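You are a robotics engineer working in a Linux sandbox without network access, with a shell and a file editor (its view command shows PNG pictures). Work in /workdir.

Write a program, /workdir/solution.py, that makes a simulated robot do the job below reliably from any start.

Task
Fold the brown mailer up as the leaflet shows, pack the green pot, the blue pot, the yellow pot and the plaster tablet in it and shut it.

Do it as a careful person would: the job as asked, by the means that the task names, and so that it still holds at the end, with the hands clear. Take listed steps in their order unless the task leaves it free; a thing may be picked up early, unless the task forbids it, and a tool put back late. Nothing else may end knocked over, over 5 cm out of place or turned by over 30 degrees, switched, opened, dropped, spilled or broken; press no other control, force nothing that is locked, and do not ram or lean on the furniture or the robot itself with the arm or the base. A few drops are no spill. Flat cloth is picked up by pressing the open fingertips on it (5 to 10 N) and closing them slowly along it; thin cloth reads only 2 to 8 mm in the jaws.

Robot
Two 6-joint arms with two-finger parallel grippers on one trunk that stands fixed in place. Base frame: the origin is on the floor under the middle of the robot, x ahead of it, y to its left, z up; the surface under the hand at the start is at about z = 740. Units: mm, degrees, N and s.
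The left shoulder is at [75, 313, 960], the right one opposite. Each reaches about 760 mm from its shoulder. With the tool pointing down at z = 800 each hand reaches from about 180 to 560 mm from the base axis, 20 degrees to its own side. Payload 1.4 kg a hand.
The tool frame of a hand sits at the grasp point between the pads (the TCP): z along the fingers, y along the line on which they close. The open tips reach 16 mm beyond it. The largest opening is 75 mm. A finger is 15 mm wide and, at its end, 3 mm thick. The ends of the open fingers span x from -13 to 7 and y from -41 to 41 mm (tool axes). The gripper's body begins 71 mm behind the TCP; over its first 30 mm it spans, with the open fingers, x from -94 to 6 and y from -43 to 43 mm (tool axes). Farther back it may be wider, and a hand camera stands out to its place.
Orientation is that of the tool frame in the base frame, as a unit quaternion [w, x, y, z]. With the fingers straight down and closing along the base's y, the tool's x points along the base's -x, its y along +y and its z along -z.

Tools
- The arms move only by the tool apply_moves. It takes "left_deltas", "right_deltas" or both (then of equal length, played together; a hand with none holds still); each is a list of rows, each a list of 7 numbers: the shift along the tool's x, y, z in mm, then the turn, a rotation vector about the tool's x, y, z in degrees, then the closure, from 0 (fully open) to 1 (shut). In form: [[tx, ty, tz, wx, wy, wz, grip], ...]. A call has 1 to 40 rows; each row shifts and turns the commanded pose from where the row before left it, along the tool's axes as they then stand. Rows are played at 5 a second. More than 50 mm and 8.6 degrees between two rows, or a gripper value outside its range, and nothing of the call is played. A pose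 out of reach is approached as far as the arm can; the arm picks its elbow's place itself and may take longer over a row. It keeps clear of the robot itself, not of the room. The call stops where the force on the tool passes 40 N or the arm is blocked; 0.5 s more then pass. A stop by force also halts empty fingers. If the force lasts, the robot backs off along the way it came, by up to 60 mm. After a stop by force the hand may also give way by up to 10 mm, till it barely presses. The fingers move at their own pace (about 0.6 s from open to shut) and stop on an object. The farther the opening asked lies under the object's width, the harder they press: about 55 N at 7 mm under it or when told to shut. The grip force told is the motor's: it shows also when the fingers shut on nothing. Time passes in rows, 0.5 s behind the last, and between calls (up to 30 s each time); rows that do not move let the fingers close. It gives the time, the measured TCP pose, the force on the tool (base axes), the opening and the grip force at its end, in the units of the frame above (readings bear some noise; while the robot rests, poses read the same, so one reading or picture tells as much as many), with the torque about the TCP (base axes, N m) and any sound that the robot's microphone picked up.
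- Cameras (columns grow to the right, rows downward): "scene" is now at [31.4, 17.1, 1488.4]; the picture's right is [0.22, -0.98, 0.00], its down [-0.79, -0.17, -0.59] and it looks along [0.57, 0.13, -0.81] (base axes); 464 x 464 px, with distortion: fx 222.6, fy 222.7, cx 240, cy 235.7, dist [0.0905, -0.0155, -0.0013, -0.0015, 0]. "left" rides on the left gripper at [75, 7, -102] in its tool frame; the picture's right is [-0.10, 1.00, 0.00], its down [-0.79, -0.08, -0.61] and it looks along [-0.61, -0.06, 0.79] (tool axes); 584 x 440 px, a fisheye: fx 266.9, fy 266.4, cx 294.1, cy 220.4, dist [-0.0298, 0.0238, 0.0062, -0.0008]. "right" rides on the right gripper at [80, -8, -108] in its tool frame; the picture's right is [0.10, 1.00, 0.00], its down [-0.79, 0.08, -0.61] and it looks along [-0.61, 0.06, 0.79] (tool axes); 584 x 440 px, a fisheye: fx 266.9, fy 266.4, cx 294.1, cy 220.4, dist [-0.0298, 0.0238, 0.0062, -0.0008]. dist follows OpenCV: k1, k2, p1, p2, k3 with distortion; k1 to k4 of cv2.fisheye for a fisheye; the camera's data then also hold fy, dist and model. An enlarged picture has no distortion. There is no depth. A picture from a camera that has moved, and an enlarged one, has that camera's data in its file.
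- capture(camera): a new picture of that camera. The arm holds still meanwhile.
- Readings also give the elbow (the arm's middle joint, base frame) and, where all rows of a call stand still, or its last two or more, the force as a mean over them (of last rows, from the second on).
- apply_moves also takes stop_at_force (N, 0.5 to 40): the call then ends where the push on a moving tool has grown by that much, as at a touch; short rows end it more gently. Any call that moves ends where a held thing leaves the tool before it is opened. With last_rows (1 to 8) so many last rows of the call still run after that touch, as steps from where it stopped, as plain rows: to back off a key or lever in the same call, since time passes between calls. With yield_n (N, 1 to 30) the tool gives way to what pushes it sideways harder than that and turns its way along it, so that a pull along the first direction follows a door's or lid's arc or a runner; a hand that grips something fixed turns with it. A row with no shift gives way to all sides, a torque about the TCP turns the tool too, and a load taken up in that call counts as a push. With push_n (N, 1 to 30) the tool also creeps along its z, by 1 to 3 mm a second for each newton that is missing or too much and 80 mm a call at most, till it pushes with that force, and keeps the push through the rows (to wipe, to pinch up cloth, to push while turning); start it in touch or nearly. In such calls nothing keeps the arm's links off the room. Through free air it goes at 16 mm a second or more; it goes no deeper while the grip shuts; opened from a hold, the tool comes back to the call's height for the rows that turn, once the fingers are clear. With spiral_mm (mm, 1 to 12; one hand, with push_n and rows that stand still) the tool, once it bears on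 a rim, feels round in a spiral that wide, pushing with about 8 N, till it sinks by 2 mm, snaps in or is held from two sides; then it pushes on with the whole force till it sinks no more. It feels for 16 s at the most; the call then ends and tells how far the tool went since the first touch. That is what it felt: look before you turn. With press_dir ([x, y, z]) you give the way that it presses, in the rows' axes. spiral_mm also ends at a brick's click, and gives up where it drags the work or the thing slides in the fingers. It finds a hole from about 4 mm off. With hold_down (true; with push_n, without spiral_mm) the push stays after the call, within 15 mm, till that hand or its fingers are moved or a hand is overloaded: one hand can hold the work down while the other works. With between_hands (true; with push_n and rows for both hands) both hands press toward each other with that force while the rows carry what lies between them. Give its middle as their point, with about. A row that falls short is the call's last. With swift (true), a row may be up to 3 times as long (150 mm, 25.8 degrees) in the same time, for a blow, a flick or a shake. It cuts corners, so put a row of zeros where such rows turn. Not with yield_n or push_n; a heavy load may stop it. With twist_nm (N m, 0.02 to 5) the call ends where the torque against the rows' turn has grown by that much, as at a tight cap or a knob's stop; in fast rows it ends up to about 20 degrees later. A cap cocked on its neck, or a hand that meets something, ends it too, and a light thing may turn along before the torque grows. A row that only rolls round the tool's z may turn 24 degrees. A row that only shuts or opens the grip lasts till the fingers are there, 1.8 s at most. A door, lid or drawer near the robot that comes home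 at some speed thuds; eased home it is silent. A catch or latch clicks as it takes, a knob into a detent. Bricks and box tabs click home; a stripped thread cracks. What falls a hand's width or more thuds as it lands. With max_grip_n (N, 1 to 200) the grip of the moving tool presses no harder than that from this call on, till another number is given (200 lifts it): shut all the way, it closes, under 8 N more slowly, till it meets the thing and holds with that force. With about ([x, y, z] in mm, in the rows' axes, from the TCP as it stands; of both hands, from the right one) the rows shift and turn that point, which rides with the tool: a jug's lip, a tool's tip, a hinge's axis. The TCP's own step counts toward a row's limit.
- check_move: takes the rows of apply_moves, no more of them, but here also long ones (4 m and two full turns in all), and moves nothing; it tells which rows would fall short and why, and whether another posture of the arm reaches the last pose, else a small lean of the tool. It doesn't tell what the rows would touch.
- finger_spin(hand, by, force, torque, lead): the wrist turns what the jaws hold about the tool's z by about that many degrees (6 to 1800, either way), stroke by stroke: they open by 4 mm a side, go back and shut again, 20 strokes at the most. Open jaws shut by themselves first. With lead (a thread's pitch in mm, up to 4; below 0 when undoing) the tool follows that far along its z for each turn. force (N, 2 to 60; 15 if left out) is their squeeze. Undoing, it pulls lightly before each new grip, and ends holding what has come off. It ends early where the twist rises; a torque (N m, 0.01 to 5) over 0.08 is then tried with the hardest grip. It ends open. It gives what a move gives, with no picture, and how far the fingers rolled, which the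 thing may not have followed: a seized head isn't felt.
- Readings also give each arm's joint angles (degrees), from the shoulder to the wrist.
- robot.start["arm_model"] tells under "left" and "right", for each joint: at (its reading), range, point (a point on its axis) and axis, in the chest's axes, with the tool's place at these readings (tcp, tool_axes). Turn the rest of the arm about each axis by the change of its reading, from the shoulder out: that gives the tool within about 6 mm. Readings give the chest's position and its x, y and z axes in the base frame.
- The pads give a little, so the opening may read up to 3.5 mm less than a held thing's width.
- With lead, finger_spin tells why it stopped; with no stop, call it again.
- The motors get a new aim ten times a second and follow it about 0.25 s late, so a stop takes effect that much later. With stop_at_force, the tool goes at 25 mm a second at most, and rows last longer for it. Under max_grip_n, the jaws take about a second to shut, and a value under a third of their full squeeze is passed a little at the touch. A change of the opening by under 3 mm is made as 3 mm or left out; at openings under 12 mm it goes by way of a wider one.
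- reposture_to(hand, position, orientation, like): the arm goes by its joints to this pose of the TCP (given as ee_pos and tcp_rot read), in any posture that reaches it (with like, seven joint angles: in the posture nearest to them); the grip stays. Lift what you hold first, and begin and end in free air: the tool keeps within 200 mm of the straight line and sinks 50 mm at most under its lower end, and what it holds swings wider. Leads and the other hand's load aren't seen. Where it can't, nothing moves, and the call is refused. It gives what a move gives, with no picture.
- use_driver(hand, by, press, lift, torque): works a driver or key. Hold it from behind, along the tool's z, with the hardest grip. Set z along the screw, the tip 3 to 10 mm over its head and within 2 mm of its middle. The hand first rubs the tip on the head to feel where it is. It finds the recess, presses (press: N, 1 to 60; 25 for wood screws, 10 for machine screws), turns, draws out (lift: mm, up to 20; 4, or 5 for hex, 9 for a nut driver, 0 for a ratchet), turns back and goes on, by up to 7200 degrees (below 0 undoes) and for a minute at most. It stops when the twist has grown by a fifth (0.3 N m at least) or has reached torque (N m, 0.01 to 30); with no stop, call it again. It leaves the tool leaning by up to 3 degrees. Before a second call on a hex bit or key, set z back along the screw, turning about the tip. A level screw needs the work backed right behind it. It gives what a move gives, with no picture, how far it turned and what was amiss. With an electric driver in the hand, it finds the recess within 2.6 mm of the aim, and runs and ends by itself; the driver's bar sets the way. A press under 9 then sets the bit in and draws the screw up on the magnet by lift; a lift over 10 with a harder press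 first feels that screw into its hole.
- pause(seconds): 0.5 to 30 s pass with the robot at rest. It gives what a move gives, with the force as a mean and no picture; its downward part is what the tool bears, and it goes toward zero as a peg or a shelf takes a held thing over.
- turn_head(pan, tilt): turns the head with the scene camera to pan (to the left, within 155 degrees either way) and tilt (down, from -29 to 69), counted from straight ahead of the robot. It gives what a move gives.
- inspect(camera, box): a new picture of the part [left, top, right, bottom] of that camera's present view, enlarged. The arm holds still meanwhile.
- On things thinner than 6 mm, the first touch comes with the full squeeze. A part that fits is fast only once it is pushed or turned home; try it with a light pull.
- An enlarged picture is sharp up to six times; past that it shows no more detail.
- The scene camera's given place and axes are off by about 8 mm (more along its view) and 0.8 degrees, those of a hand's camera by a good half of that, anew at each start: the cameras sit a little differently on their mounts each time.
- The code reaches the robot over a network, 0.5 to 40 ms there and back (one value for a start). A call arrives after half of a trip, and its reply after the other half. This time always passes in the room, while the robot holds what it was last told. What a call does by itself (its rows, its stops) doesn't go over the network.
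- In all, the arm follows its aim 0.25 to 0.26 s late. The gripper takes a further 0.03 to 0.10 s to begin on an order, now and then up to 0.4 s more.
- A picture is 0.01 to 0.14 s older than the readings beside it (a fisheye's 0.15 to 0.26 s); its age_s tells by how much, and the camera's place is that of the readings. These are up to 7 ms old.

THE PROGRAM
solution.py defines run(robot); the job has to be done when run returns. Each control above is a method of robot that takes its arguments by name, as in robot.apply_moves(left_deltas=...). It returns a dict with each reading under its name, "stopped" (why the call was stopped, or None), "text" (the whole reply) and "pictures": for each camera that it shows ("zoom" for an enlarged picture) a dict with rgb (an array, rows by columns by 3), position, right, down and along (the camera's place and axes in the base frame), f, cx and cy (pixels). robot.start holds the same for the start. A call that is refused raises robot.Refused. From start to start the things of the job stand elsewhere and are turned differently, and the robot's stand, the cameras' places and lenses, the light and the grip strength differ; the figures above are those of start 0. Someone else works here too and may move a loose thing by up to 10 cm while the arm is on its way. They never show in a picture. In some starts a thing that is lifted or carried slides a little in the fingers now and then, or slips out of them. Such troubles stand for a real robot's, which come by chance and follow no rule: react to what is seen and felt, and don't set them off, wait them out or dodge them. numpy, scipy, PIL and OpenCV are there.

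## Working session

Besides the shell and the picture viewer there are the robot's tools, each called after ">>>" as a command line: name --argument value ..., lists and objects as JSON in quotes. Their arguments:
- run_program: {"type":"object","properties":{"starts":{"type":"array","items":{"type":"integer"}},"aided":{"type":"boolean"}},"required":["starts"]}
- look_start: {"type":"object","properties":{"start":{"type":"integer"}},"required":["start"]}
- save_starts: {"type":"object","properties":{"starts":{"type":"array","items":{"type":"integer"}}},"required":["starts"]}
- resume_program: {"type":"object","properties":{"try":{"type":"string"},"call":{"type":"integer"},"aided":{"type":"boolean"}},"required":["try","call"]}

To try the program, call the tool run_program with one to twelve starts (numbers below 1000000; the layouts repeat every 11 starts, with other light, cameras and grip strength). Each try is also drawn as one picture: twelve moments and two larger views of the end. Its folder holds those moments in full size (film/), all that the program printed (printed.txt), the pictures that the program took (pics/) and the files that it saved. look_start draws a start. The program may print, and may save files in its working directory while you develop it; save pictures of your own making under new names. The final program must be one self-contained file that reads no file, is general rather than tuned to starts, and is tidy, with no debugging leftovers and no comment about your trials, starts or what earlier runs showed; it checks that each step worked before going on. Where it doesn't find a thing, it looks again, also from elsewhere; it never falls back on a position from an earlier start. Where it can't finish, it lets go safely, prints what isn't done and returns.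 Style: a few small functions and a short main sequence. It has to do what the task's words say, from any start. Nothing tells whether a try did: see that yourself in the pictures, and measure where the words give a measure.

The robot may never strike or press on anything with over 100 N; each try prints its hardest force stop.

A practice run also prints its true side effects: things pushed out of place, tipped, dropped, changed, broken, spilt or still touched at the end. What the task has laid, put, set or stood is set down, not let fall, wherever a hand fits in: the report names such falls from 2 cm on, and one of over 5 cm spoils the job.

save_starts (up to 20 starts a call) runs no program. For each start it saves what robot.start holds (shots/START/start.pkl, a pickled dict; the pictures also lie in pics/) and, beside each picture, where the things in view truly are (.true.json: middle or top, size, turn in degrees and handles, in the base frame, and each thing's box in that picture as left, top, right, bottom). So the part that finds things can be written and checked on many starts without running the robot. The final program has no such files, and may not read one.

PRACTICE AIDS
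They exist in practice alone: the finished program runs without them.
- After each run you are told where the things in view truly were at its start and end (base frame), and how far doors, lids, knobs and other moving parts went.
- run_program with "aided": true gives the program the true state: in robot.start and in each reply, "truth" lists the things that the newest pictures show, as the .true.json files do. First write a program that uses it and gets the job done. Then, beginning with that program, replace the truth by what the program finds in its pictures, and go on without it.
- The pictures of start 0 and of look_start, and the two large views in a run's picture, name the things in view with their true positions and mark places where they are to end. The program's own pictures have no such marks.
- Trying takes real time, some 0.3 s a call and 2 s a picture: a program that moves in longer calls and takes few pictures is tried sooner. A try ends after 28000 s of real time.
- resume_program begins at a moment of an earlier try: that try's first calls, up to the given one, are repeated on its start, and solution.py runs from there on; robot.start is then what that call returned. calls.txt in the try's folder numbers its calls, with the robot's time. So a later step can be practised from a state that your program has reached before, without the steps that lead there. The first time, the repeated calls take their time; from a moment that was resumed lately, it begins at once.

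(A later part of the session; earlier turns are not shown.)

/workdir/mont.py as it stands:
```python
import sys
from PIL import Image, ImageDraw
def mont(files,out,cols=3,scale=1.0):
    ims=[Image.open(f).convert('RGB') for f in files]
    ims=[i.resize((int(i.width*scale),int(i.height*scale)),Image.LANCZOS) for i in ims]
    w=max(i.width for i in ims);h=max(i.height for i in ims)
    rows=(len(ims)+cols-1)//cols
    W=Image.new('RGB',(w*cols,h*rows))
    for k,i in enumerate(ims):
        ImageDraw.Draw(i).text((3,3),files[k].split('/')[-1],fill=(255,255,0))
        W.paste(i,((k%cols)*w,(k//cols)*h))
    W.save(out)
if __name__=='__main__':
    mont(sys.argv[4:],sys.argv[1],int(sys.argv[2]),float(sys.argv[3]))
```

```bash
cd /workdir && cat main_dev.py hook.py | head -150; cat lg.py; cat src/c_see.py
```

```text
import sys; sys.path.insert(0,'/workdir')
import hook,traceback,random
from hook import *
FUZZ=0
KEYS='survey clear walls earsR side earsL rollR rollL green blue yellow tablet wing shut'.split()
MOVES=dict(walls=23,earsR=8,side=6,earsL=14,rollR=17,rollL=13,straight=11,green=10,blue=10,yellow=10,tablet=10,wing=10,shut=32)
def shots(rig):
    try: rig.from_head(grid(rig.mailer.pose.p,220,220).reshape(-1,3))
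    except Exception: pass
LEFT=[0]; move2=Rig.move
def fuzzed(rig,ways,*a,**o):
    move2(rig,ways,*a,**o); LEFT[0]-=1
    if LEFT[0]==0:
        for h in ways: h.slacken()
        raise Trouble('INJECTED')
Rig.move=fuzzed
def run(robot):
    rig,done=begin(robot,True); fails=[]
    J.print=lambda *a:log('PRINT',str(a)[:200])
    rnd=random.Random(os.getcwd()+str(robot.start['left_ee_pos'])+str(robot.start['pictures']['scene']['position']) if not done else 0)
    for name,(what,step,hinges) in list(zip(KEYS,STEPS))[KEYS.index(done)+1 if done else 0:]:
        LEFT[0]=0
        if FUZZ and name in MOVES and (name=='shut' or rnd.random()<FUZZ): LEFT[0]=rnd.randint(12 if name=='shut' else 2,MOVES[name])
        def f(rig):
            if fails.count(name)>=3: raise SystemExit
            try: step(rig)
            except Trouble as e: LEFT[0]=0; fails.append(name); log('TROUBLE',name,str(e)[:90]); shots(rig); raise
        try:
            if not attempt(rig,what,f,hinges): break
        except SystemExit: break
        except Exception: log(traceback.format_exc()); print(traceback.format_exc()[-400:]); break
        LEFT[0]=0; checkpoint(rig,name)
    else: print('all done')
    print('last',name,'fails',*fails)
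"""Development wrapper: logs truth beside estimates, saves states and the data of each look."""
import sys,pickle,glob,os,io,re; sys.path.insert(0,'/workdir/src')
import j_main as J, f_move as F, g_lay as G
from j_main import *
np.set_printoptions(precision=1,suppress=True,linewidth=220)
TN={n:'brown mailer '+{'front':'front wall','back':'back wall','flap':'tuck flap'}.get(n,n.replace('outer','outer wall').replace('inner','inner wall').replace('top','wall top').replace('wing','lid wing')) for n in HINGES}
short=lambda n:n.replace('left ','L').replace('right ','R').replace('front ear','fe').replace('back ear','be').replace('outer','out').replace('inner','in').replace('front','F').replace('back','B')
class Spy:
    def __init__(s,robot,n=0): s.r=robot; s.n=n; s.start=robot.start; s.Refused=robot.Refused; s.truth={}; s.t=robot.start['clock']
    def __getattr__(s,name):
        def f(**k):
            r=getattr(s.r,name)(**k); s.n+=name!='check_move'; s.t=r.get('clock',s.t)
            if name in('capture','inspect'): s.truth.update({t['name']:t for t in r.get('truth',[])})
            for k in r:
                if 'leant' in k or 'out of reach' in k or k=='heard': log('  !',k,str(r[k])[:110])
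            return r
        return f
LOG=[]; SPY=None; SAVE=True
def log(*a):
    s=io.StringIO(); print(f'{SPY.n}@{SPY.t:.0f}',*a,file=s); LOG.append(s.getvalue())
    with open('log.txt','a') as f: f.write(s.getvalue())
def truth_of(T):
    t=T.get('brown mailer'); return (on_table(*t['centre'][:2],t['yaw']) if t else None),{n:T[TN[n]]['now'] for n in HINGES if TN[n] in T and 'now' in T[TN[n]]}
look0,settle0=Rig.look,F.settle; VIEWS=[]
def settle1(views,m,doubt):
    r=settle0(views,m,doubt); VIEWS.append(([(v.lens,v.pose,v.spheres) for v in views],m,doubt,r)); return r
F.settle=settle1
def look1(rig,hand=None,expect=None,doubt=None):
    SPY.truth={}; VIEWS.clear()
    try: return look0(rig,hand,expect,doubt)
    finally:
        if VIEWS:
            m,q=max((v[3] for v in VIEWS),key=lambda r:r[1]); tp,ta=truth_of(SPY.truth)
            if SAVE: pickle.dump((VIEWS[0],tp,ta,getattr(rig,'gauge',None)),open(f'look{SPY.n:04d}.pkl','wb'))
            e=(getattr(rig,'gauge',Pose())@m.pose).minus(tp)[[0,1,5]] if tp else ''
            log('look',sys._getframe(1).f_code.co_name,hand.h[0] if hand else '-',f'q{q:.2f}'+'*'*(len(VIEWS)>1),np.round([*m.pose.p[:2],yaw_of(m.pose)]).astype(int),'err',e,' '.join(f'{short(n)}{a:.0f}'+(f'/{ta[n]:.0f}' if n in ta and abs(ta[n]-a)>3 else '' if n in ta else '?') for n,a in m.angles.items() if abs(a)>4 or abs(ta.get(n,0))>4))
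Rig.look=look1
SEEN={}
def changes(rig):
    ta=truth_of({t['name']:t for t in rig.reply.get('truth',[])})[1]; out=[]
    for n,a in ta.items():
        if abs(a-SEEN.get(n,0))>1.9: out.append(f'{short(n)}{a:.0f}'); SEEN[n]=a
    return ' '.join(out)
move0=Rig.move
def move1(rig,ways,*a,**o):
    f=sys._getframe(1)
    while f.f_code.co_name in('go','travel','move1','let_go','home','insist','move','fuzzed','<lambda>'): f=f.f_back
    try: move0(rig,ways,*a,**o)
    finally:
        for hand in ways:
            M=rig.mailer.pose; want=hand.mirror*M.inv()(hand.aim.pose(hand.aim.tip)); T={t['name']:t for t in rig.reply.get('truth',[])}
            log('  .',f.f_code.co_name,f.f_lineno,hand.h[0],np.round(want).astype(int),'off',np.round(hand.tip()-want).astype(int),f'w{hand.width():.1f}','F',round(np.linalg.norm(rig.reply[hand.h+'_ft_force'])),changes(rig),*(['idle',np.round(rig.hands[OTHER[hand.h]].tip()).astype(int)] if f.f_code.co_name in('roll_side',) else []))
Rig.move=move1
cal0=G.calibrate
def cal1(arms,blank,S):
    r=cal0(arms,blank,S); rig=arms[L].rig; tp=truth_of(SPY.truth)[0]
    if tp: rig.gauge=tp@r[0].inv()
    log('cal',len(S),round(r[2].cost),r[0].minus(tp)[[0,1,5]] if tp else '',r[1].p,*[(a.error,(a.told_mount.inv()@a.mount).p) for a in arms.values()]); return r
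G.calibrate=cal1
def checkpoint(rig,name):
    rig.wait(.5); r,rig.robot=rig.robot,None; rep=rig.reply; rig.reply={k:v for k,v in rep.items() if k!='pictures'}
    if SAVE: pickle.dump((rig,SPY.n,name),open(f'state_{name}.pkl','wb'))
    rig.robot=r; log('== done',name,time.strftime('%X'))
def begin(robot,resume=None):
    global SPY
    if robot.start['clock']>0 and resume:
        for f in sorted(glob.glob('/workdir/runs/*/state_*.pkl'))[::-1]:
            rig,n,name=pickle.load(open(f,'rb'))
            if abs(rig.reply['clock']-robot.start['clock'])<.25 and np.allclose(rig.reply['left_ee_pos'],robot.start['left_ee_pos'],atol=1.5):
                SPY=rig.robot=Spy(robot,n); log('resumed',f); return rig,name
        raise SystemExit('no state')
    SPY=Spy(robot); return Rig(SPY),None

import i_shut as I
shut0=I.lid_is_shut
def shut1(rig):
    r=shut0(rig); log('SHUT?',r); return r
I.lid_is_shut=shut1
"""python3 lg.py RUN [start|all] [from-step] [to-step] [regex]"""
import sys,glob,re
run=sys.argv[1]; a=sys.argv[2:]+[None]*4
for d in sorted(glob.glob(f'/workdir/runs/{run}_start*'),key=lambda d:int(d.split('start')[1])):
    if a[0] not in(None,'all') and d.split('start')[1] not in a[0].split(','): continue
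    L=open(d+'/log.txt').read().split('\n'); print('#',d.split('/')[-1])
    if not a[1]:
        print(' '.join(l.split()[3]+':'+l.split()[0] for l in L if '== done' in l))
        for l in L:
            if 'TROUBLE' in l or 'leant' in l or 'Error' in l or 'letting go' in l or 'out of reach' in l: print(l[:400])
        continue
    on=a[1]=='-'
    for l in L:
        if on and (not a[3] or re.search(a[3],l)): print(re.sub(r' +',' ',l).replace('[ ','[')[:400])
        if f'== done {a[1]} ' in l: on=True
        if a[2] and f'== done {a[2]} ' in l: break
from b_card import *

# ---------------------------------------------------------------- pictures

CARD_TINT = vec(.165, .245)       # log(R/G), log(G/B) of the card against white


def sample(image, uv):
    """The image at pixel places (rows of points), nan outside."""
    uv = np.nan_to_num(uv - .5).astype(np.float32)
    return cv2.remap(image, uv[..., 0], uv[..., 1], cv2.INTER_LINEAR, borderValue=(np.nan,) * 4)


def project(c, pose, P):
    """The pixels at which a lens with a pose sees points."""
    x, y, z = np.moveaxis(pose.inv()(P), -1, 0)
    if c.get('model') == 'fisheye':
        r = np.hypot(x, y) + 1e-9
        t = np.minimum(np.arctan2(r, z), 1.5)
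        k = t * np.polyval([*c['dist'][::-1], 1], t * t) / r
        a, b = x * k, y * k
    else:
        a, b = x / np.maximum(z, 1), y / np.maximum(z, 1)
        k1, k2, p1, p2, k3 = c.get('dist', [0] * 5)
        rr = a * a + b * b
        k = np.polyval([k3, k2, k1, 1], np.minimum(rr, 3))
        a, b = a * k + 2 * p1 * a * b + p2 * (rr + 2 * a * a), b * k + p1 * (rr + 2 * b * b) + 2 * p2 * a * b
    return np.stack([c['cx'] + c['f'] * a, c['cy'] + c.get('fy', c['f']) * b], -1)


class View:
    """A picture, its camera's pose, and the spheres round the robot's parts that may hide things."""

    def __init__(self, picture, pose=None, spheres=np.zeros((0, 4))):
        self.lens, self.pose, self.spheres = picture, pose or camera_pose(picture), spheres
        x = np.log(cv2.GaussianBlur(picture['rgb'].astype(np.float32), (0, 0), .8) + 6)
        tint = -np.diff(x, axis=2)
        white = (x[..., 1] > np.log(95)) & (np.abs(tint).max(2) < .2)
        self.tint = tint - (np.median(tint[white][::7], 0) if white.any() else 0)
        self.light = x[..., 1] - (np.median(x[..., 1][white][::7]) if white.any() else 5)
        brown = self.tint @ (CARD_TINT / (CARD_TINT @ CARD_TINT))
        stray = np.abs(self.tint @ (unit(CARD_TINT)[::-1] * (1, -1)))
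        self.brown = (np.clip(brown, 0, 1.4) * (stray < .07 + .04 * brown) * (brown < 3)).astype(np.float32)
        self.brown[x[..., 1] < np.log(15)] = np.nan

    def project(self, P):
        return project(self.lens, self.pose, P)

    def hidden(self, P, margin=0):
        """Which points have a part of the robot in front of them."""
        ray, C = P - self.pose.p, self.spheres[:, :3] - self.pose.p
        along = unit(ray) @ C.T
        near = (C * C).sum(1) - along ** 2 < (self.spheres[:, 3] + margin * np.linalg.norm(C, axis=1)) ** 2
        return (near & (along > 0) & (along < np.linalg.norm(ray, axis=1)[:, None] + self.spheres[:, 3])).any(1)


def camera_pose(picture):
    axes = np.array([picture[k] for k in ('right', 'down', 'along')], float).T
    return Pose(picture['position'], Rotation.from_matrix(axes).as_matrix())


def edge_offsets(view, P, out, kind, reach):
    """How many mm outside each place the picture has its edge, how sure that is, and the way in which it is measured."""
    uv = view.project(P)
    slope = np.stack([view.project(P + d) - uv for d in np.eye(3)], -1)
    along = unit(np.einsum('nij,nj->ni', slope, np.cross(out, P - view.pose.p)))
    normal = along[:, ::-1] * (1, -1)
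    way = np.einsum('ni,nij->nj', normal, slope)
    scale = np.linalg.norm(way, axis=1) * np.sign((way * out).sum(1))
    pixel = np.maximum(1 / np.abs(scale), reach / 14)
    n = int(np.clip(reach / np.median(pixel), 2, 14))
    steps = np.arange(-n - 3, n + 4)
    line = uv[:, None] + (normal * (scale * pixel)[:, None])[:, None] * steps[:, None]
    brown, light = (sum(sample(m, line + along[:, None] * d) for d in (-1.2, 1.2)) / 2 for m in (view.brown, view.light))
    kind = kind[:, None]
    value = np.where(kind == RIM, brown, np.where(kind == FOLD, light * 4, -2 * np.exp(light)))

    def sides(b):
        return (b[:, :-6] + b[:, 1:-5] + b[:, 2:-4]) / 3, (b[:, 4:-2] + b[:, 5:-1] + b[:, 6:]) / 3

    fall, (inside, outside) = np.subtract(*sides(value)), sides(brown)
    fall = np.where(kind == FOLD, np.minimum(np.abs(fall), 1 + np.abs(fall) / 10) * (inside > .6) * (outside > .6), fall)
    fall = np.nan_to_num(fall * np.where(kind == RIM, outside < .6, (kind == FOLD) | (sides(light)[0] < -.7)))
    best, rows = np.argmax(fall - .3 * np.abs(steps[3:-3]) / n, 1), np.arange(len(P))
    window = value[rows[:, None], best[:, None] + np.arange(7)]
    high, low = window[:, :2].mean(1)[:, None], window[:, 5:].mean(1)[:, None]
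    part = np.clip((window[:, 1:6] - low) / np.where(high == low, 1, high - low), 0, 1).sum(1)
    sure = np.clip(fall[rows, best] / .3 - 1, 0, 1) * np.where(kind[:, 0] == FOLD, .5, 1)
    seen = np.isfinite(brown[:, n + 3]) | (kind[:, 0] == DARK)
    return np.nan_to_num(best - n + part - 2.5) * pixel, sure, way / scale[:, None], seen


def measure(view, model, reach, shift=0):
    """The model's edges in a view: their offsets, weights, kinds, and their rates with the model's values and a shift."""
    P, out, kind, motion = model.edges(view.pose.p - shift)
    keep = ~view.hidden(P + shift, .02) | (kind == DARK)
    if keep.sum() < 3:
        return np.zeros(0), np.zeros(0), np.zeros(0), np.zeros((0, motion.shape[1])), np.zeros((0, 3))
    offset, sure, way, seen = edge_offsets(view, P[keep] + shift, out[keep], kind[keep], reach)
    return tuple(a[seen] for a in (offset, sure, kind[keep], np.einsum('ni,nji->nj', way, motion[keep]), way))


def fit(views, model, slack, reaches=(20, 14, 9, 6, 4, 3)):
    """Moves the model, within about its slack, till its edges lie on those of the views; the first view sets the place.

    Gives the model and the information matrix of its values."""
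    n = len(slack)
    stiff = vec(*slack, *[2.5] * (3 * len(views) - 3)) ** -2
    d = np.zeros(len(stiff))
    for reach in reaches:
        now, shifts, parts = model.moved(d[:n]), np.r_[0, 0, 0, d[n:]].reshape(-1, 3), []
        for i, view in enumerate(views):
            offset, sure, _, rate, way = measure(view, now, reach, shifts[i])
            parts.append((offset, sure, np.c_[rate, np.kron(np.eye(len(views))[i, 1:], way)]))
        offset, sure, J = map(np.concatenate, zip(*parts))
        step = 0 * d
        for i in range(1, 5):
            w = sure / (1 + ((offset - J @ step) / max(1.5, reach / 2 / i)) ** 2) ** 2 / 3
            info = J.T @ (J * w[:, None]) + np.diag(stiff)
            step = np.linalg.solve(info, J.T @ (w * offset) - stiff * d)
        d += step
    return model.moved(d[:n]), np.linalg.inv(np.linalg.inv(info)[:n, :n])


def support(views, model, within=2.5):
    """How many of the model's edge samples the views bear out, and how many they should."""
    found = due = 0
    for view in views:
        offset, sure, kind, _, _ = measure(view, model, within * 1.5)
        found += (sure * np.exp(-(offset / within) ** 2)).sum()
        due += np.where(kind == FOLD, .35, 1).sum()
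    return found, due


def settle(views, mailer, doubt):
    """The mailer fitted to the views, with doubtful hinges searched over their ranges; and the share of its edges found."""
    def slack(loose):
        return np.r_[15, 15, 1, .5, .5, 6, [loose if n in doubt else 5 if abs(mailer.angles[n]) > 6 else 2 for n in HINGES]]

    def merit(m, within=2.5):
        found, due = support(views, m, within)
        return found - .3 * due

    def quality(m):
        found, due = support(views, m)
        return found / max(due, 30)

    def sweep(m, within=2.5):
        for name in doubt:
            names = [name] + [n for n in doubt if PANELS[n][0] == name][:1]
            choices = product(*([m.angles[n], *range(doubt[n][0], doubt[n][1] + 1, 5 * len(names))] for n in names))
            best = max((m.folded(dict(zip(names, angles))) for angles in choices), key=partial(merit, within=max(within, 2.5 * len(names))))
            m = max(m, fit(views, best, slack(10), (9, 6, 4, 3))[0], key=merit) if len(names) > 1 else best
        return fit(views, m, slack(5), (6, 4, 3))[0] if doubt else m

    settled = sweep(fit(views, mailer, slack(20), (24, 18, 12, 8, 6, 4, 3))[0])
    if doubt and quality(settled) < .85:
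        settled = max(settled, sweep(fit(views, sweep(mailer, 5), slack(10), (9, 6, 4, 3))[0]), key=merit)
    return settled, quality(settled)
```

```bash
cd /workdir && R=runs/108_start; python3 mont.py m.png 3 0.9 ${R}116/pics/441_right.png ${R}110/pics/446_right.png ${R}111/pics/454_right.png ${R}112/pics/444_right.png ${R}113/pics/686_right.png ${R}114/pics/469_right.png ${R}115/pics/456_right.png ${R}117/pics/536_right.png ${R}118/pics/488_right.png; cp main_dev.py solution.py
```

```text
(no output)
```

View /workdir/m.png

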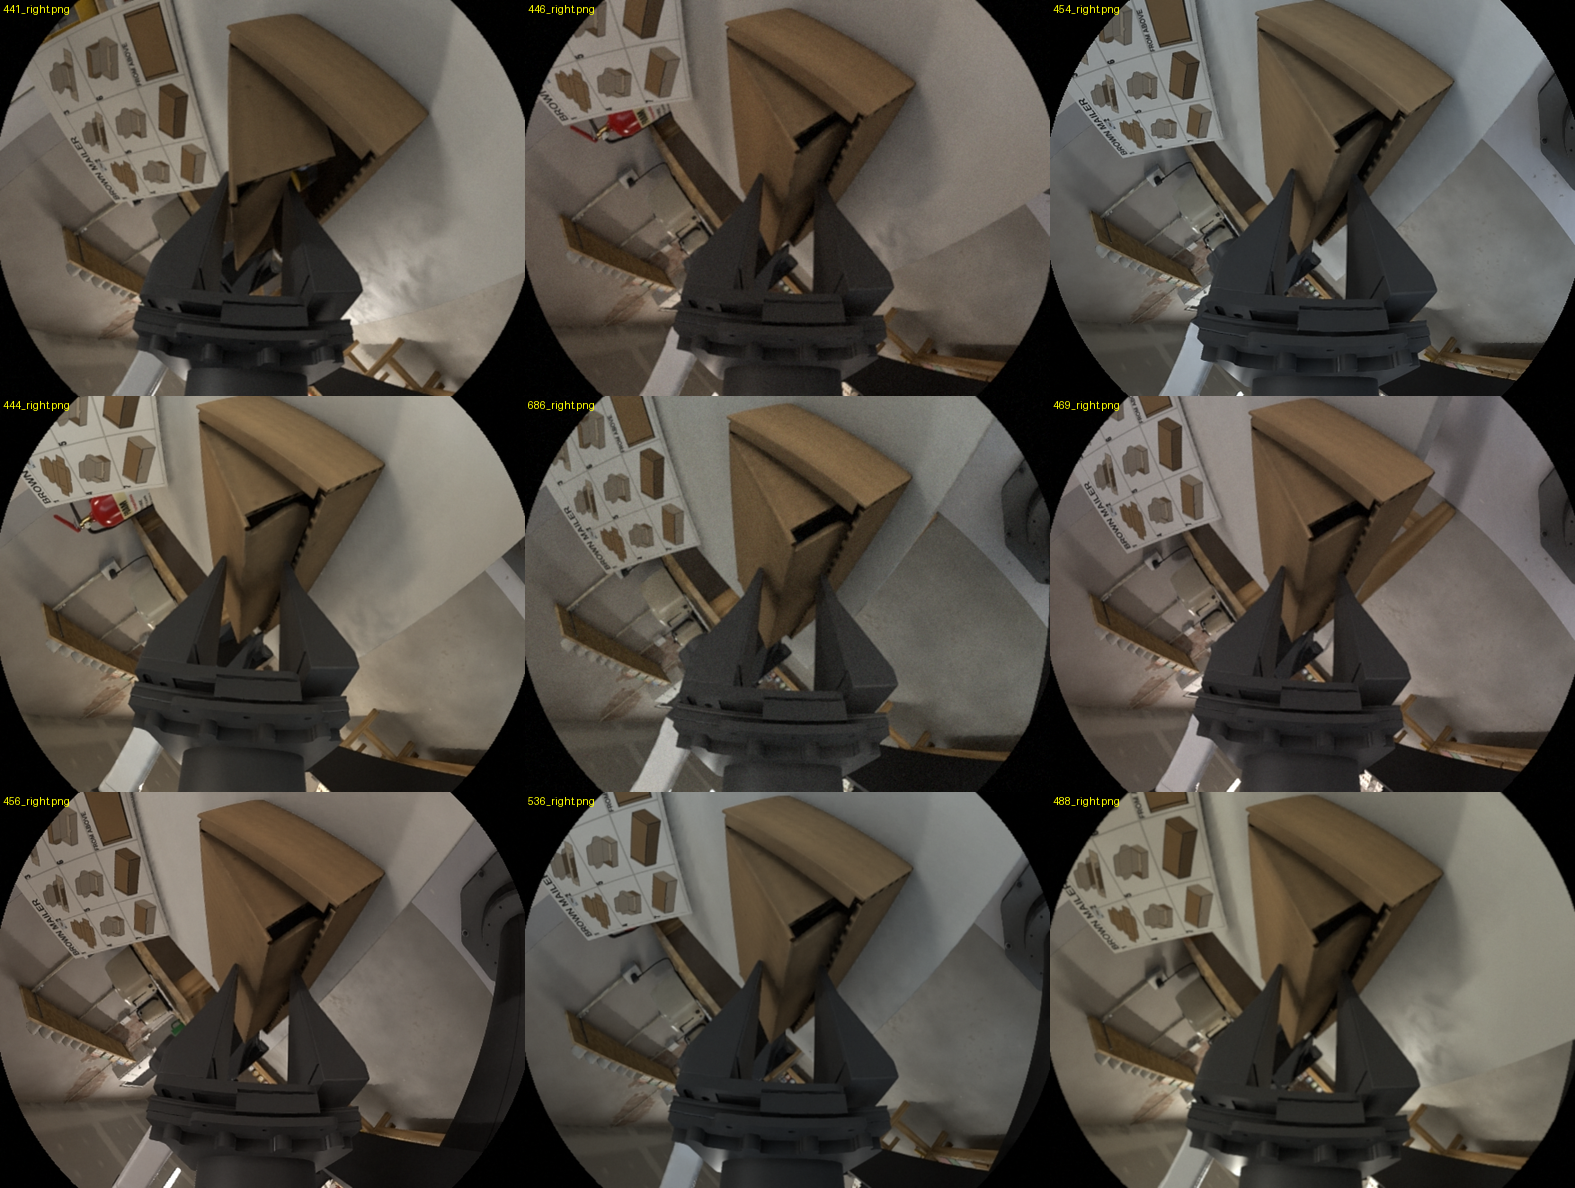

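>>> run_program --starts '[116,119,120]' --aided true

```text
start 116: the program ran to its end; ended at 723 s after 429 calls; force stops 0; side effects: none; picture: runs/109_start116/film.png
truly, at the start (base frame, mm): brown mailer middle [400.0, -27.0, 741.0], turned -118.0 degrees; green pot middle [348.0, 265.0, 754.0], turned 46.0 degrees; brown mailer inside top [404.0, -28.0, 743.0], turned -118.0 degrees; blue pot middle [561.0, 302.0, 754.0], turned 134.0 degrees; yellow pot middle [297.0, -377.0, 754.0], turned 50.0 degrees; plaster tablet middle [426.0, -240.0, 750.0], turned -130.0 degrees; brown mailer right front ear middle [279.0, -99.0, 741.0], turned to -0.0 degrees (shut 90.0, open 0.0); brown mailer right outer wall middle [340.0, -140.0, 741.0], turned to -0.0 degrees (shut 90.0, open 0.0); brown mailer right wall top middle [326.0, -166.0, 741.0], turned to 0.0 degrees (shut 90.0, open 0.0); brown mailer right inner wall middle [313.0, -191.0, 741.0], turned to 0.0 degrees (shut 90.0, open 0.0); brown mailer left front ear middle [392.0, 115.0, 741.0], turned to -0.0 degrees (shut 90.0, open 0.0); brown mailer front wall middle [334.0, 8.0, 741.0], turned to 0.0 degrees (shut 90.0, open 0.0); brown mailer right back ear middle [408.0, -168.0, 741.0], turned to 0.0 degrees (shut 90.0, open 0.0); brown mailer left outer wall middle [461.0, 87.0, 741.0], turned to -0.0 degrees (shut 90.0, open 0.0); brown mailer left wall top middle [474.0, 113.0, 741.0], turned to 0.0 degrees (shut 90.0, open 0.0); brown mailer back wall middle [466.0, -62.0, 741.0], turned to -0.0 degrees (shut 90.0, open 0.0)
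truly, at the end (base frame, mm): brown mailer middle [404.0, 3.0, 741.0], turned -99.0 degrees; green pot middle [401.0, -59.0, 757.0], turned -41.0 degrees; brown mailer inside top [408.0, 3.0, 743.0], turned -99.0 degrees; blue pot middle [396.0, -19.0, 757.0], turned 42.0 degrees; yellow pot middle [408.0, 15.0, 757.0], turned -162.0 degrees; plaster tablet middle [413.0, 49.0, 753.0], turned -9.0 degrees; tall blue weir middle [450.0, -450.0, 784.0], turned -90.0 degrees; low green weir middle [450.0, -410.0, 774.0], turned -90.0 degrees; middle yellow weir middle [450.0, -490.0, 779.0], turned -90.0 degrees; trap lid middle [338.0, -645.0, 753.0], turned -90.0 degrees; brown mailer right wall top middle [389.0, -96.0, 793.0], turned to 83.2 degrees (shut 90.0, open 0.0); brown mailer left wall top middle [419.0, 102.0, 792.0], turned to 94.8 degrees (shut 90.0, open 0.0); brown mailer right outer wall middle [389.0, -99.0, 767.0], turned to 89.5 degrees (shut 90.0, open 0.0); brown mailer right front ear middle [361.0, -92.0, 766.0], turned to 89.4 degrees (shut 90.0, open 0.0); brown mailer left outer wall middle [419.0, 106.0, 767.0], turned to 89.5 degrees (shut 90.0, open 0.0); brown mailer right inner wall middle [390.0, -92.0, 769.0], turned to 95.9 degrees (shut 90.0, open 0.0)
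truly, parts that move: brown mailer right front ear turns from 90 (shut) to 0 (open) degrees: -0 at the start, -0 to 172 on the way, 89.4 at the end; brown mailer right outer wall turns from 90 (shut) to 0 (open) degrees: -0 at the start, -0 to 91 on the way, 89.5 at the end; brown mailer right wall top turns from 90 (shut) to 0 (open) degrees: 0 at the start, 0 to 95.2 on the way, 83.2 at the end; brown mailer right inner wall turns from 90 (shut) to 0 (open) degrees: 0 at the start, 0 to 109.6 on the way, 95.9 at the end; brown mailer left front ear turns from 90 (shut) to 0 (open) degrees: -0 at the start, -0 to 172 on the way, 89.4 at the end; brown mailer front wall turns from 90 (shut) to 0 (open) degrees: 0 at the start, 0 to 90.4 on the way, 89 at the end; brown mailer right back ear turns from 90 (shut) to 0 (open) degrees: 0 at the start, 0 to 172 on the way, 89.4 at the end; brown mailer left outer wall turns from 90 (shut) to 0 (open) degrees: -0 at the start, -1.6 to 90.8 on the way, 89.5 at the end
all done
last shut fails

start 119: the program ran to its end; ended at 742 s after 448 calls; force stops 0; side effects: none; picture: runs/109_start119/film.png
truly, at the start (base frame, mm): brown mailer middle [374.0, 130.0, 741.0], turned -73.0 degrees; green pot middle [277.0, 379.0, 754.0], turned 16.0 degrees; brown mailer inside top [378.0, 131.0, 743.0], turned -73.0 degrees; blue pot middle [415.0, 406.0, 754.0], turned 127.0 degrees; yellow pot middle [312.0, -234.0, 754.0], turned 88.0 degrees; plaster tablet middle [337.0, -110.0, 750.0], turned -118.0 degrees; brown mailer left inner wall middle [321.0, 308.0, 741.0], turned to 0.0 degrees (shut 90.0, open 0.0); brown mailer left wall top middle [329.0, 281.0, 741.0], turned to 0.0 degrees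 (shut 90.0, open 0.0); brown mailer right front ear middle [339.0, -7.0, 741.0], turned to -0.0 degrees (shut 90.0, open 0.0); brown mailer left front ear middle [269.0, 225.0, 741.0], turned to -0.0 degrees (shut 90.0, open 0.0); brown mailer left outer wall middle [337.0, 254.0, 741.0], turned to -0.0 degrees (shut 90.0, open 0.0); brown mailer front wall middle [303.0, 109.0, 741.0], turned to 0.0 degrees (shut 90.0, open 0.0); brown mailer left back ear middle [409.0, 267.0, 741.0], turned to 0.0 degrees (shut 90.0, open 0.0); brown mailer right outer wall middle [411.0, 6.0, 741.0], turned to -0.0 degrees (shut 90.0, open 0.0); brown mailer right wall top middle [419.0, -21.0, 741.0], turned to 0.0 degrees (shut 90.0, open 0.0); brown mailer right inner wall middle [427.0, -48.0, 741.0], turned to 0.0 degrees (shut 90.0, open 0.0)
truly, at the end (base frame, mm): brown mailer middle [400.0, 23.0, 741.0], turned -100.0 degrees; green pot middle [393.0, -37.0, 757.0], turned -150.0 degrees; brown mailer inside top [404.0, 23.0, 743.0], turned -100.0 degrees; blue pot middle [400.0, 0.0, 757.0], turned 7.0 degrees; yellow pot middle [404.0, 36.0, 757.0], turned 109.0 degrees; plaster tablet middle [411.0, 73.0, 753.0], turned -10.0 degrees; middle yellow weir middle [450.0, -390.0, 779.0], turned -90.0 degrees; tall blue weir middle [450.0, -350.0, 784.0], turned -90.0 degrees; trap lid middle [338.0, -545.0, 753.0], turned -90.0 degrees; low green weir middle [450.0, -310.0, 774.0], turned -90.0 degrees; trap tank middle [520.0, -559.0, 792.0], turned -90.0 degrees; brown mailer left wall top middle [417.0, 122.0, 792.0], turned to 94.6 degrees (shut 90.0, open 0.0); brown mailer left outer wall middle [417.0, 125.0, 767.0], turned to 89.5 degrees (shut 90.0, open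 0.0); brown mailer left inner wall middle [416.0, 118.0, 767.0], turned to 84.6 degrees (shut 90.0, open 0.0); brown mailer left lid wing middle [415.0, 111.0, 772.0], turned to 99.6 degrees (shut 90.0, open 0.0); brown mailer right wall top middle [383.0, -76.0, 793.0], turned to 81.9 degrees (shut 90.0, open 0.0)
truly, parts that move: brown mailer left inner wall turns from 90 (shut) to 0 (open) degrees: 0 at the start, 0 to 109.2 on the way, 84.6 at the end; brown mailer left wall top turns from 90 (shut) to 0 (open) degrees: 0 at the start, 0 to 98.2 on the way, 94.6 at the end; brown mailer right front ear turns from 90 (shut) to 0 (open) degrees: -0 at the start, -0 to 172 on the way, 89.4 at the end; brown mailer left front ear turns from 90 (shut) to 0 (open) degrees: -0 at the start, -0 to 172 on the way, 89.4 at the end; brown mailer left outer wall turns from 90 (shut) to 0 (open) degrees: -0 at the start, -1.9 to 90.8 on the way, 89.5 at the end; brown mailer front wall turns from 90 (shut) to 0 (open) degrees: 0 at the start, 0 to 89.8 on the way, 89 at the end; brown mailer left back ear turns from 90 (shut) to 0 (open) degrees: 0 at the start, -5.2 to 172 on the way, 89.4 at the end; brown mailer right outer wall turns from 90 (shut) to 0 (open) degrees: -0 at the start, -0 to 91.1 on the way, 89.5 at the end
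all done
last shut fails

start 120: the program ran to its end; ended at 1055 s after 642 calls; force stops 0; side effects: none; picture: runs/109_start120/film.png
truly, at the start (base frame, mm): brown mailer middle [557.0, -10.0, 741.0], turned 61.0 degrees; green pot middle [452.0, 253.0, 754.0], turned 21.0 degrees; brown mailer inside top [553.0, -8.0, 743.0], turned 61.0 degrees; blue pot middle [337.0, 216.0, 754.0], turned 168.0 degrees; yellow pot middle [463.0, -281.0, 754.0], turned 83.0 degrees; plaster tablet middle [375.0, -225.0, 750.0], turned -108.0 degrees; brown mailer tuck flap middle [367.0, 95.0, 741.0], turned to -0.0 degrees (shut 90.0, open 0.0); brown mailer lid middle [428.0, 61.0, 741.0], turned to -0.0 degrees (shut 90.0, open 0.0); brown mailer left lid wing middle [374.0, -35.0, 741.0], turned to 0.0 degrees (shut 90.0, open 0.0); brown mailer left back ear middle [434.0, -80.0, 741.0], turned to 0.0 degrees (shut 90.0, open 0.0); brown mailer right lid wing middle [481.0, 158.0, 741.0], turned to 0.0 degrees (shut 90.0, open 0.0); brown mailer left inner wall middle [466.0, -173.0, 741.0], turned to 0.0 degrees (shut 90.0, open 0.0); brown mailer left wall top middle [480.0, -148.0, 741.0], turned to 0.0 degrees (shut 90.0, open 0.0); brown mailer back wall middle [492.0, 26.0, 741.0], turned to -0.0 degrees (shut 90.0, open 0.0); brown mailer left outer wall middle [494.0, -123.0, 741.0], turned to -0.0 degrees (shut 90.0, open 0.0); brown mailer right back ear middle [552.0, 131.0, 741.0], turned to 0.0 degrees (shut 90.0, open 0.0)
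truly, at the end (base frame, mm): brown mailer middle [360.0, -46.0, 741.0], turned -99.0 degrees; green pot middle [355.0, -104.0, 757.0], turned -62.0 degrees; brown mailer inside top [364.0, -47.0, 743.0], turned -99.0 degrees; blue pot middle [362.0, -68.0, 757.0], turned 96.0 degrees; yellow pot middle [365.0, -31.0, 757.0], turned 160.0 degrees; plaster tablet middle [373.0, 4.0, 753.0], turned -10.0 degrees; low green weir middle [500.0, -460.0, 774.0], turned -90.0 degrees; tall blue weir middle [500.0, -500.0, 784.0], turned -90.0 degrees; brown mailer right lid wing middle [359.0, -137.0, 828.0], turned to 95.3 degrees (shut 90.0, open 0.0); middle yellow weir middle [500.0, -540.0, 779.0], turned -90.0 degrees; brown mailer right wall top middle [345.0, -145.0, 793.0], turned to 82.0 degrees (shut 90.0, open 0.0); brown mailer right outer wall middle [345.0, -148.0, 767.0], turned to 89.5 degrees (shut 90.0, open 0.0); brown mailer right inner wall middle [346.0, -141.0, 769.0], turned to 97.1 degrees (shut 90.0, open 0.0); brown mailer right back ear middle [373.0, -149.0, 766.0], turned to 89.4 degrees (shut 90.0, open 0.0); brown mailer tuck flap middle [347.0, -44.0, 871.0], turned to 81.9 degrees (shut 90.0, open 0.0); trap lid middle [388.0, -695.0, 753.0], turned -90.0 degrees
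truly, parts that move: brown mailer tuck flap turns from 90 (shut) to 0 (open) degrees: -0 at the start, -0.7 to 138.7 on the way, 81.9 at the end; brown mailer lid turns from 90 (shut) to 0 (open) degrees: -0 at the start, -2 to 53.7 on the way, 25.6 at the end; brown mailer left lid wing turns from 90 (shut) to 0 (open) degrees: 0 at the start, -0.6 to 166 on the way, 96.7 at the end; brown mailer left back ear turns from 90 (shut) to 0 (open) degrees: 0 at the start, -5.5 to 172 on the way, 89.4 at the end; brown mailer right lid wing turns from 90 (shut) to 0 (open) degrees: 0 at the start, -0.1 to 165.4 on the way, 95.3 at the end; brown mailer left inner wall turns from 90 (shut) to 0 (open) degrees: 0 at the start, 0 to 109.7 on the way, 84.3 at the end; brown mailer left wall top turns from 90 (shut) to 0 (open) degrees: 0 at the start, 0 to 98.6 on the way, 94.9 at the end; brown mailer back wall turns from 90 (shut) to 0 (open) degrees: -0 at the start, -0.1 to 140.2 on the way, 90 at the end
last shut fails shut shut shut
```

```bash
cd /workdir; python3 lg.py 109 120 tablet shut | cut -c1-200 | sed -E 's/ (B|F|Lfe|Lbe|Rfe|Rbe|Lout|Rout|Lin|Rin|Ltop|Rtop)-?[0-9]+(\/-?[0-9]+|\?)?//g' | head -150
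```

```text
# 109_start120
424@662 look straighten - q0.96 [404 -43 -90] err [0.3 -0.2 0.3]
425@662 look hold_lid - q0.94 [404 -43 -90] err [0.4 -0.5 0.3]
426@668 . hold_lid 79 l [70 51 225] off [0 -2 1] w41.6 F 5 
428@668 look hold_lid l q0.72 [406 -46 -90] err [2.4 -3.5 0.4]
429@671 . hold_lid 81 l [35 51 164] off [0 -3 0] w2.2 F 9 lid0
430@673 . hold_lid 84 l [35 50 164] off [0 -2 0] w2.2 F 10 
431@673 look hold_lid - q0.96 [404 -43 -90] err [0.9 -0.3 -0.4]
432@680 . pinch_wing 95 r [195 72 140] off [-1 0 -2] w45.2 F 5 
436@680 look pinch_wing r q0.47* [400 -46 -90] err [-3.4 -3.3 -0.3]
437@682 . pinch_wing 97 r [121 67 98] off [1 -1 -5] w45.2 F 8 
438@686 . pinch_wing 98 r [76 26 98] off [2 7 -2] w45.4 F 11 Rwing141
439@687 . pinch_wing 100 r [74 27 98] off [0 7 -3] w36.4 F 5 Rwing143
440@689 . pinch_wing 101 r [74 39 98] off [1 3 -4] w7.7 F 4 Rwing165
442@695 . leave_wing 106 r [215 10 150] off [-1 1 -2] w44.5 F 3 Rwing96
443@698 . fold_wing 119 l [156 53 251] off [-1 -3 -2] w30.1 F 10 
444@698 look fold_wing - q0.93 [403 -42 -91] err [1. 0. -0.3] Rwing95
445@700 == done wing 01:09:47
446@700 look hold_lid - q0.92 [403 -43 -91] err [0.9 -0.1 -0.3] Rwing95
447@706 . hold_lid 79 r [80 47 224] off [1 1 -3] w41.6 F 5 
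449@706 look hold_lid r q0.80 [405 -43 -91] err [2.3 -0.4 -0.2] Rwing94
450@709 . hold_lid 81 r [45 48 164] off [0 0 -2] w2.2 F 1 
451@711 . hold_lid 84 r [45 50 164] off [1 -2 -3] w2.2 F 5 
452@711 look hold_lid - q0.93 [404 -42 -91] err [1.4 0.3 0.5] Rwing95
453@718 . pinch_wing 95 l [195 72 140] off [0 -2 0] w45.2 F 3 
455@718 look pinch_wing l q0.69 [401 -41 -91] err [-1.2 1.9 0.4] Rwing95
456@720 . pinch_wing 97 l [121 67 98] off [0 -1 2] w45.2 F 2 
457@723 . pinch_wing 98 l [76 26 98] off [1 2 1] w45.2 F 9 Lwing138
458@725 . pinch_wing 100 l [74 27 98] off [0 5 1] w36.4 F 4 Lwing146
459@727 . pinch_wing 101 l [74 39 98] off [1 1 -5] w7.9 F 4 Lwing166
460@731 . crease_flap 133 r [45 37 152] off [1 0 -1] w2.2 F 6 flap74
462@738 . crease_flap 135 r [85 -8 211] off [0 0 -2] w22.1 F 3 flap41
463@742 . press_flap 140 r [60 45 220] off [0 -1 -2] w41.0 F 12 
465@742 look press_flap r q0.80 [399 -42 -91] err [1. -1. 0.1] flap38/41 Lwing165 Rwing94
466@746 . press_flap 144 r [35 31 176] off [2 4 -5] w41.0 F 6 lid2
467@747 . press_flap 147 r [35 17 170] off [1 7 -1] w43.7 F 6 lid6 flap46
468@748 . press_flap 147 r [34 4 161] off [2 10 0] w43.7 F 7 flap62
469@749 . press_flap 147 r [34 -3 152] off [2 16 5] w43.7 F 10 flap74
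470@750 . press_flap 147 r [33 -10 141] off [1 21 9] w40.7 F 10 lid8 flap87
471@751 . press_flap 147 r [34 -16 133] off [0 22 11] w40.7 F 9 flap104
473@754 . press_flap 148 l [76 40 98] off [6 -2 -9] w7.9 F 6 lid3 flap124
474@755 . press_flap 148 r [35 8 131] off [2 -3 -8] w39.1 F 2 
474@755 . press_flap 148 r [35 8 131] off [2 -3 -8] w39.1 F 2 
475@756 . soften_flap 157 r [35 8 127] off [1 -2 -7] w38.5 F 3 flap127
477@761 . soften_flap 159 r [36 5 189] off [0 -1 -2] w69.7 F 6 flap74 Lwing164
478@763 . press_flap 140 r [60 45 220] off [0 -1 0] w40.7 F 7 
480@763 look press_flap r q0.75 [398 -40 -92] err [0.4 -0.4 0.2] lid5 flap69/74 Lwing165 Rwing94
481@766 . press_flap 144 r [35 23 175] off [2 -1 -3] w40.7 F 6 
482@767 . press_flap 147 r [35 10 168] off [3 -2 -4] w43.7 F 8 flap76
483@768 . press_flap 147 r [32 7 162] off [6 -5 -8] w43.7 F 6 flap89
484@769 . press_flap 147 r [29 8 157] off [9 -7 -13] w43.6 F 6 lid5 flap102
485@770 . press_flap 147 r [27 9 156] off [11 -7 -13] w40.7 F 6 flap105
486@771 . press_flap 147 r [25 10 154] off [13 -6 -12] w40.7 F 8 flap108
487@772 . press_flap 148 r [35 7 153] off [5 -4 -13] w40.7 F 7 
489@772 look fold_flap r q0.90 [399 -39 -92] err [1.9 0.3 0.1] lid4 flap104/108 Lwing165 Rwing90/96
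490@774 . fold_flap 170 r [36 6 150] off [5 -5 -12] w40.7 F 4 flap110
492@774 look fold_flap r q0.88 [399 -39 -92] err [1.7 0.5 0.1] lid3 flap106/110 Lwing165 Rwing90/96
493@778 . leave_wing 106 l [215 10 150] off [-1 -1 -1] w45.2 F 7 Lwing97
495@778 look shut l q0.71 [398 -39 -93] err [-0.5 0.7 0.5] lid1/5 flap100/110 Lwing97 Rwing90/96
496@782 . bear_on_wall 181 l [150 -28 105] off [2 -1 -2] w26.3 F 6 
498@782 look bear_on_wall l q0.66 [398 -41 -93] err [-0.3 -1.9 0.5] lid1/5 flap100/110 Lwing98 Rwing90/96
499@784 . bear_on_wall 183 l [115 -28 78] off [0 -1 -1] w26.3 F 3 
500@784 . bear_on_wall 183 l [98 -27 70] off [1 -2 -1] w26.3 F 3 
501@786 . bear_on_wall 184 l [96 -26 55] off [-2 3 6] w26.3 F 15
503@786 look lower_lid r q0.90 [401 -39 -93] err [2.9 -0.2 0.2] lid3 flap103/110 Lwing98 Rwing89/95
504@788 . lower_lid 200 r [35 -1 140] off [6 -3 -8] w38.0 F 7 lid8 flap115
506@788 look lower_lid r q0.93 [400 -37 -93] err [1.9 1.7 0.3] lid7 flap110/115 Lwing97 Rwing91/95
507@790 . lower_lid 200 r [35 -6 129] off [6 -1 -3] w37.8 F 7 lid11 flap118
509@790 look lower_lid r q0.93 [401 -37 -93] err [2.5 1.6 0.4] lid8 flap117 Lwing97 Rwing90/95
510@791 . lower_lid 200 r [35 -16 116] off [5 6 2] w38.0 F 5 lid16 flap122
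512@791 look lower_lid r q0.94 [401 -37 -93] err [2.5 1.7 0.2] lid12/16 flap123 Lwing96 Rwing90/95
513@794 . lower_lid 200 r [35 -30 103] off [4 11 4] w35.6 F 6 lid26
515@794 look lower_lid r q0.95 [400 -37 -93] err [1.8 1.9 0.2] lid22/26 flap126 Lwing97 Rwing92/95
516@796 . lower_lid 200 r [36 -42 90] off [4 16 8] w35.6 F 7 lid33 Lwing100
518@796 look lower_lid r q0.81 [395 -36 -93] err [-3.1 2.8 0.1] lid33 flap123 Lwing93/100 Rwing94
519@798 . lower_lid 208 r [35 -33 75] off [2 10 10] w35.6 F 13 lid38 flap129
520@799 . lower_lid 208 r [35 -35 63] off [0 13 15] w32.6 F 13 lid43 flap134
521@800 . lower_lid 208 r [35 -36 48] off [-3 18 21] w32.9 F 13 lid46 flap138 Lwing102
522@801 . lower_lid 208 r [35 -35 36] off [-5 21 28] w33.1 F 15 lid49
524@801 look lower_lid r q0.77 [396 -35 -93] err [-2.2 4. 0.1] lid48 flap132/139 Lwing93/102 Rwing89/95
525@806 . lower_lid 210 l [160 -26 126] off [-1 -1 -2] w26.3 F 3 lid54 Lwing97
526@808 . press_lid 221 r [35 -18 69] off [-3 38 22] w50.0 F 9 lid30 flap118
527@811 . press_lid 222 r [35 -20 51] off [-5 40 21] w68.8 F 17 lid50 flap111
529@820 . press_lid 224 r [35 -19 155] off [3 2 -1] w70.9 F 2 lid28 flap82
530@824 . lid_is_shut 250 l [430 -136 193] off [0 0 0] w74.5 F 4 
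531@826 . lid_is_shut 252 r [190 -48 130] off [1 -2 -1] w75.1 F 4 
535@826 look lid_is_shut r q0.77* [357 -44 -96] err [0.2 -2.3 0.1] lid91/28 flap90/82 Lwing95 Rwing95
536@829 . lid_is_shut 252 r [190 -48 130] off [1 0 0] w75.1 F 4 
538@829 look lid_is_shut r q0.71 [356 -44 -96] err [-0.8 -1.6 0.1] lid85/28 flap86/82 Lwing95 Rwing95
540@834 . lid_is_shut 255 r [363 -21 199] off [0 -3 -1] w75.1 F 5 
540@834 SHUT? False
540@834 TROUBLE shut the lid is not shut
541@834 PRINT ('shutting the lid: the lid is not shut',)
546@836 look measure_anew - q0.93 [357 -46 -96] err [0.9 -3.9 0.1] lid90? flap84 Lwing105? Rwing71/95
547@842 . measure_anew 49 l [268 10 87] off [-1 -2 -1] w0.0 F 4 
549@842 look measure_anew l q0.73 [358 -45 -96] err [1.3 -3.4 0.6] lid90/28 flap83 Lwing110/96 Rwing125?
550@856 . measure_anew 51 l [439 -109 200] off [0 -1 1] w74.7 F 5 
551@859 . measure_anew 49 r [258 65 93] off [0 -2 -2] w0.0 F 3 
553@859 look measure_anew r q0.79 [358 -47 -96] err [1.3 -4.7 0.3] lid90/28 flap83 Lwing90? Rwing125/95
554@871 . measure_anew 51 r [358 -27 205] off [0 0 0] w75.1 F 3 
555@875 . lid_is_shut 252 r [190 -48 130] off [0 -1 0] w75.1 F 4 
559@875 look lid_is_shut r q0.68* [355 -44 -96] err [-1. -1.8 0. ] lid87/28 flap85/82 Lwing90/96 Rwing125/95
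560@877 . lid_is_shut 252 r [190 -48 130] off [1 -1 0] w75.1 F 2 
562@877 look lid_is_shut r q0.74 [356 -44 -96] err [-0.9 -2. 0. ] lid86/28 flap86/82 Lwing90/96 Rwing125/95
564@881 . lid_is_shut 255 r [363 -21 197] off [1 -1 -1] w75.1 F 3 
564@881 SHUT? False
565@881 look reopen - q0.87 [357 -46 -96] err [0.4 -4. 0. ] lid48/28 flap75/82 Lwing93/96 Rwing125/95
566@887 . bear_on_wall 181 l [150 -2 105] off [0 -1 -2] w65.7 F 1 
568@887 look bear_on_wall l q0.57 [354 -45 -96] err [-2.4 -2.8 -0. ] lid53/28 flap96/82 Lwing90/96 Rwing125/95
569@888 . bear_on_wall 183 l [115 -2 78] off [1 -2 -2] w65.7 F 6 
570@889 . bear_on_wall 183 l [97 -1 70] off [1 -2 -1] w65.7 F 3 
571@891 . bear_on_wall 184 l [96 -1 55] off [1 -2 5] w65.7 F 14 Lwing109
572@896 ! right hand out of reach, approached as far as the arm can row 21 (row 21: the arm would meet the robot's body; short by 27.0 mm and 1.0 degrees)
573@897 . reopen 238 r [160 -59 62] off [1 0 24] w0.0 F 1 
573@897 TROUBLE shut the arms were in each other's way
574@897 PRINT ("shutting the lid: the arms were in each other's way",)
578@902 . withdraw 178 l [154 -1 158] off [0 -1 -2] w74.7 F 3 lid26 Lwing97
579@906 . withdraw 179 l [433 -110 206] off [0 0 0] w74.7 F 5 
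581@908 ! right hand out of reach, approached as far as the arm can row 1 (row 1: the arm would meet the robot's body; short by 3.0 mm and 1.0 degrees)
582@908 . withdraw 178 r [216 -93 173] off [-55 35 -87] w0.0 F 1 
582@908 PRINT ("letting go: the arms were in each other's way",)
585@913 . withdraw 178 r [162 -18 206] off [0 0 0] w23.9 F 4 
586@916 . withdraw 179 r [362 -19 198] off [0 -2 0] w75.1 F 4 
587@916 look measure_anew - q0.92 [357 -50 -97] err [0.6 -6. 0.2] lid109/26 flap120/82 Lwing78? Rwing105/9
588@922 . measure_anew 49 l [271 5 89] off [0 -1 -1] w0.0 F 4 
590@922 look measure_anew l q0.56 [355 -50 -97] err [-1.5 -6.1 0.3] lid108/26 flap70/82 Lwing53/97 Rwin
591@936 . measure_anew 51 l [436 -117 207] off [0 0 0] w75.1 F 3 
592@939 . measure_anew 49 r [254 73 81] off [0 -2 -2] w0.0 F 3 
596@939 look measure_anew r q0.49* [356 -51 -97] err [-0.7 -7.2 0.1] lid99/26 flap103? Lwing80? Rwing
597@962 . measure_anew 51 r [358 -18 198] off [1 0 1] w74.9 F 2 
598@966 . lid_is_shut 252 r [190 -48 130] off [1 0 0] w74.9 F 4 
602@966 look lid_is_shut r q0.53* [354 -46 -97] err [-2.6 -1.6 0.6] lid105/26 flap102/82 Lwing80/97 Rwin
603@968 . lid_is_shut 252 r [190 -48 130] off [1 -2 -2] w74.9 F 4 
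605@968 look lid_is_shut r q0.61 [354 -47 -97] err [-2. -3. 0.4] lid104/26 flap102/82 Lwing80/97 Rwing81/
607@973 . lid_is_shut 255 r [360 -21 198] off [0 -1 -1] w74.9 F 3 
607@973 SHUT? False
608@973 look reopen - q0.87 [357 -49 -97] err [0.7 -5.3 0.4] lid62/26 flap80 Lwing85/97 Rwing82/95
609@978 . bear_on_wall 181 l [150 -2 105] off [1 -1 -1] w66.1 F 2 
613@978 look bear_on_wall l q0.46* [349 -47 -97] err [-7.1 -3.4 0.4] lid62/26 flap96/82 Lwing88/97 Rwing81/9
614@980 . bear_on_wall 183 l [115 -2 78] off [1 -1 0] w66.1 F 3 
615@982 . bear_on_wall 183 l [97 -1 69] off [2 -1 -1] w66.1 F 5 
616@984 . bear_on_wall 184 l [95 -1 55] off [-1 0 4] w65.9 F 16 Lwing120
617@989 ! right hand out of reach, approached as far as the arm can row 21 (row 21: the arm would meet the robot's body; short by 26.0 mm and 1.0 degrees)
618@990 . reopen 238 r [160 -59 62] off [0 0 25] w0.0 F 1 
618@990 TROUBLE shut the arms were in each other's way
619@990 PRINT ("shutting the lid: the arms were in each other's way",)
623@994 . withdraw 178 l [152 0 158] off [0 -1 -1] w75.1 F 4 Lwing97
624@999 . withdraw 179 l [436 -112 204] off [-1 0 1] w75.1 F 2 
626@1001 ! right hand out of reach, approached as far as the arm can row 5 (row 5: the arm would meet the robot's body; short by 21.0 mm and 0.0 degrees)
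626@1001 . withdraw 178 r [216 -94 174] off [-45 21 -80] w23.9 F 5 
```

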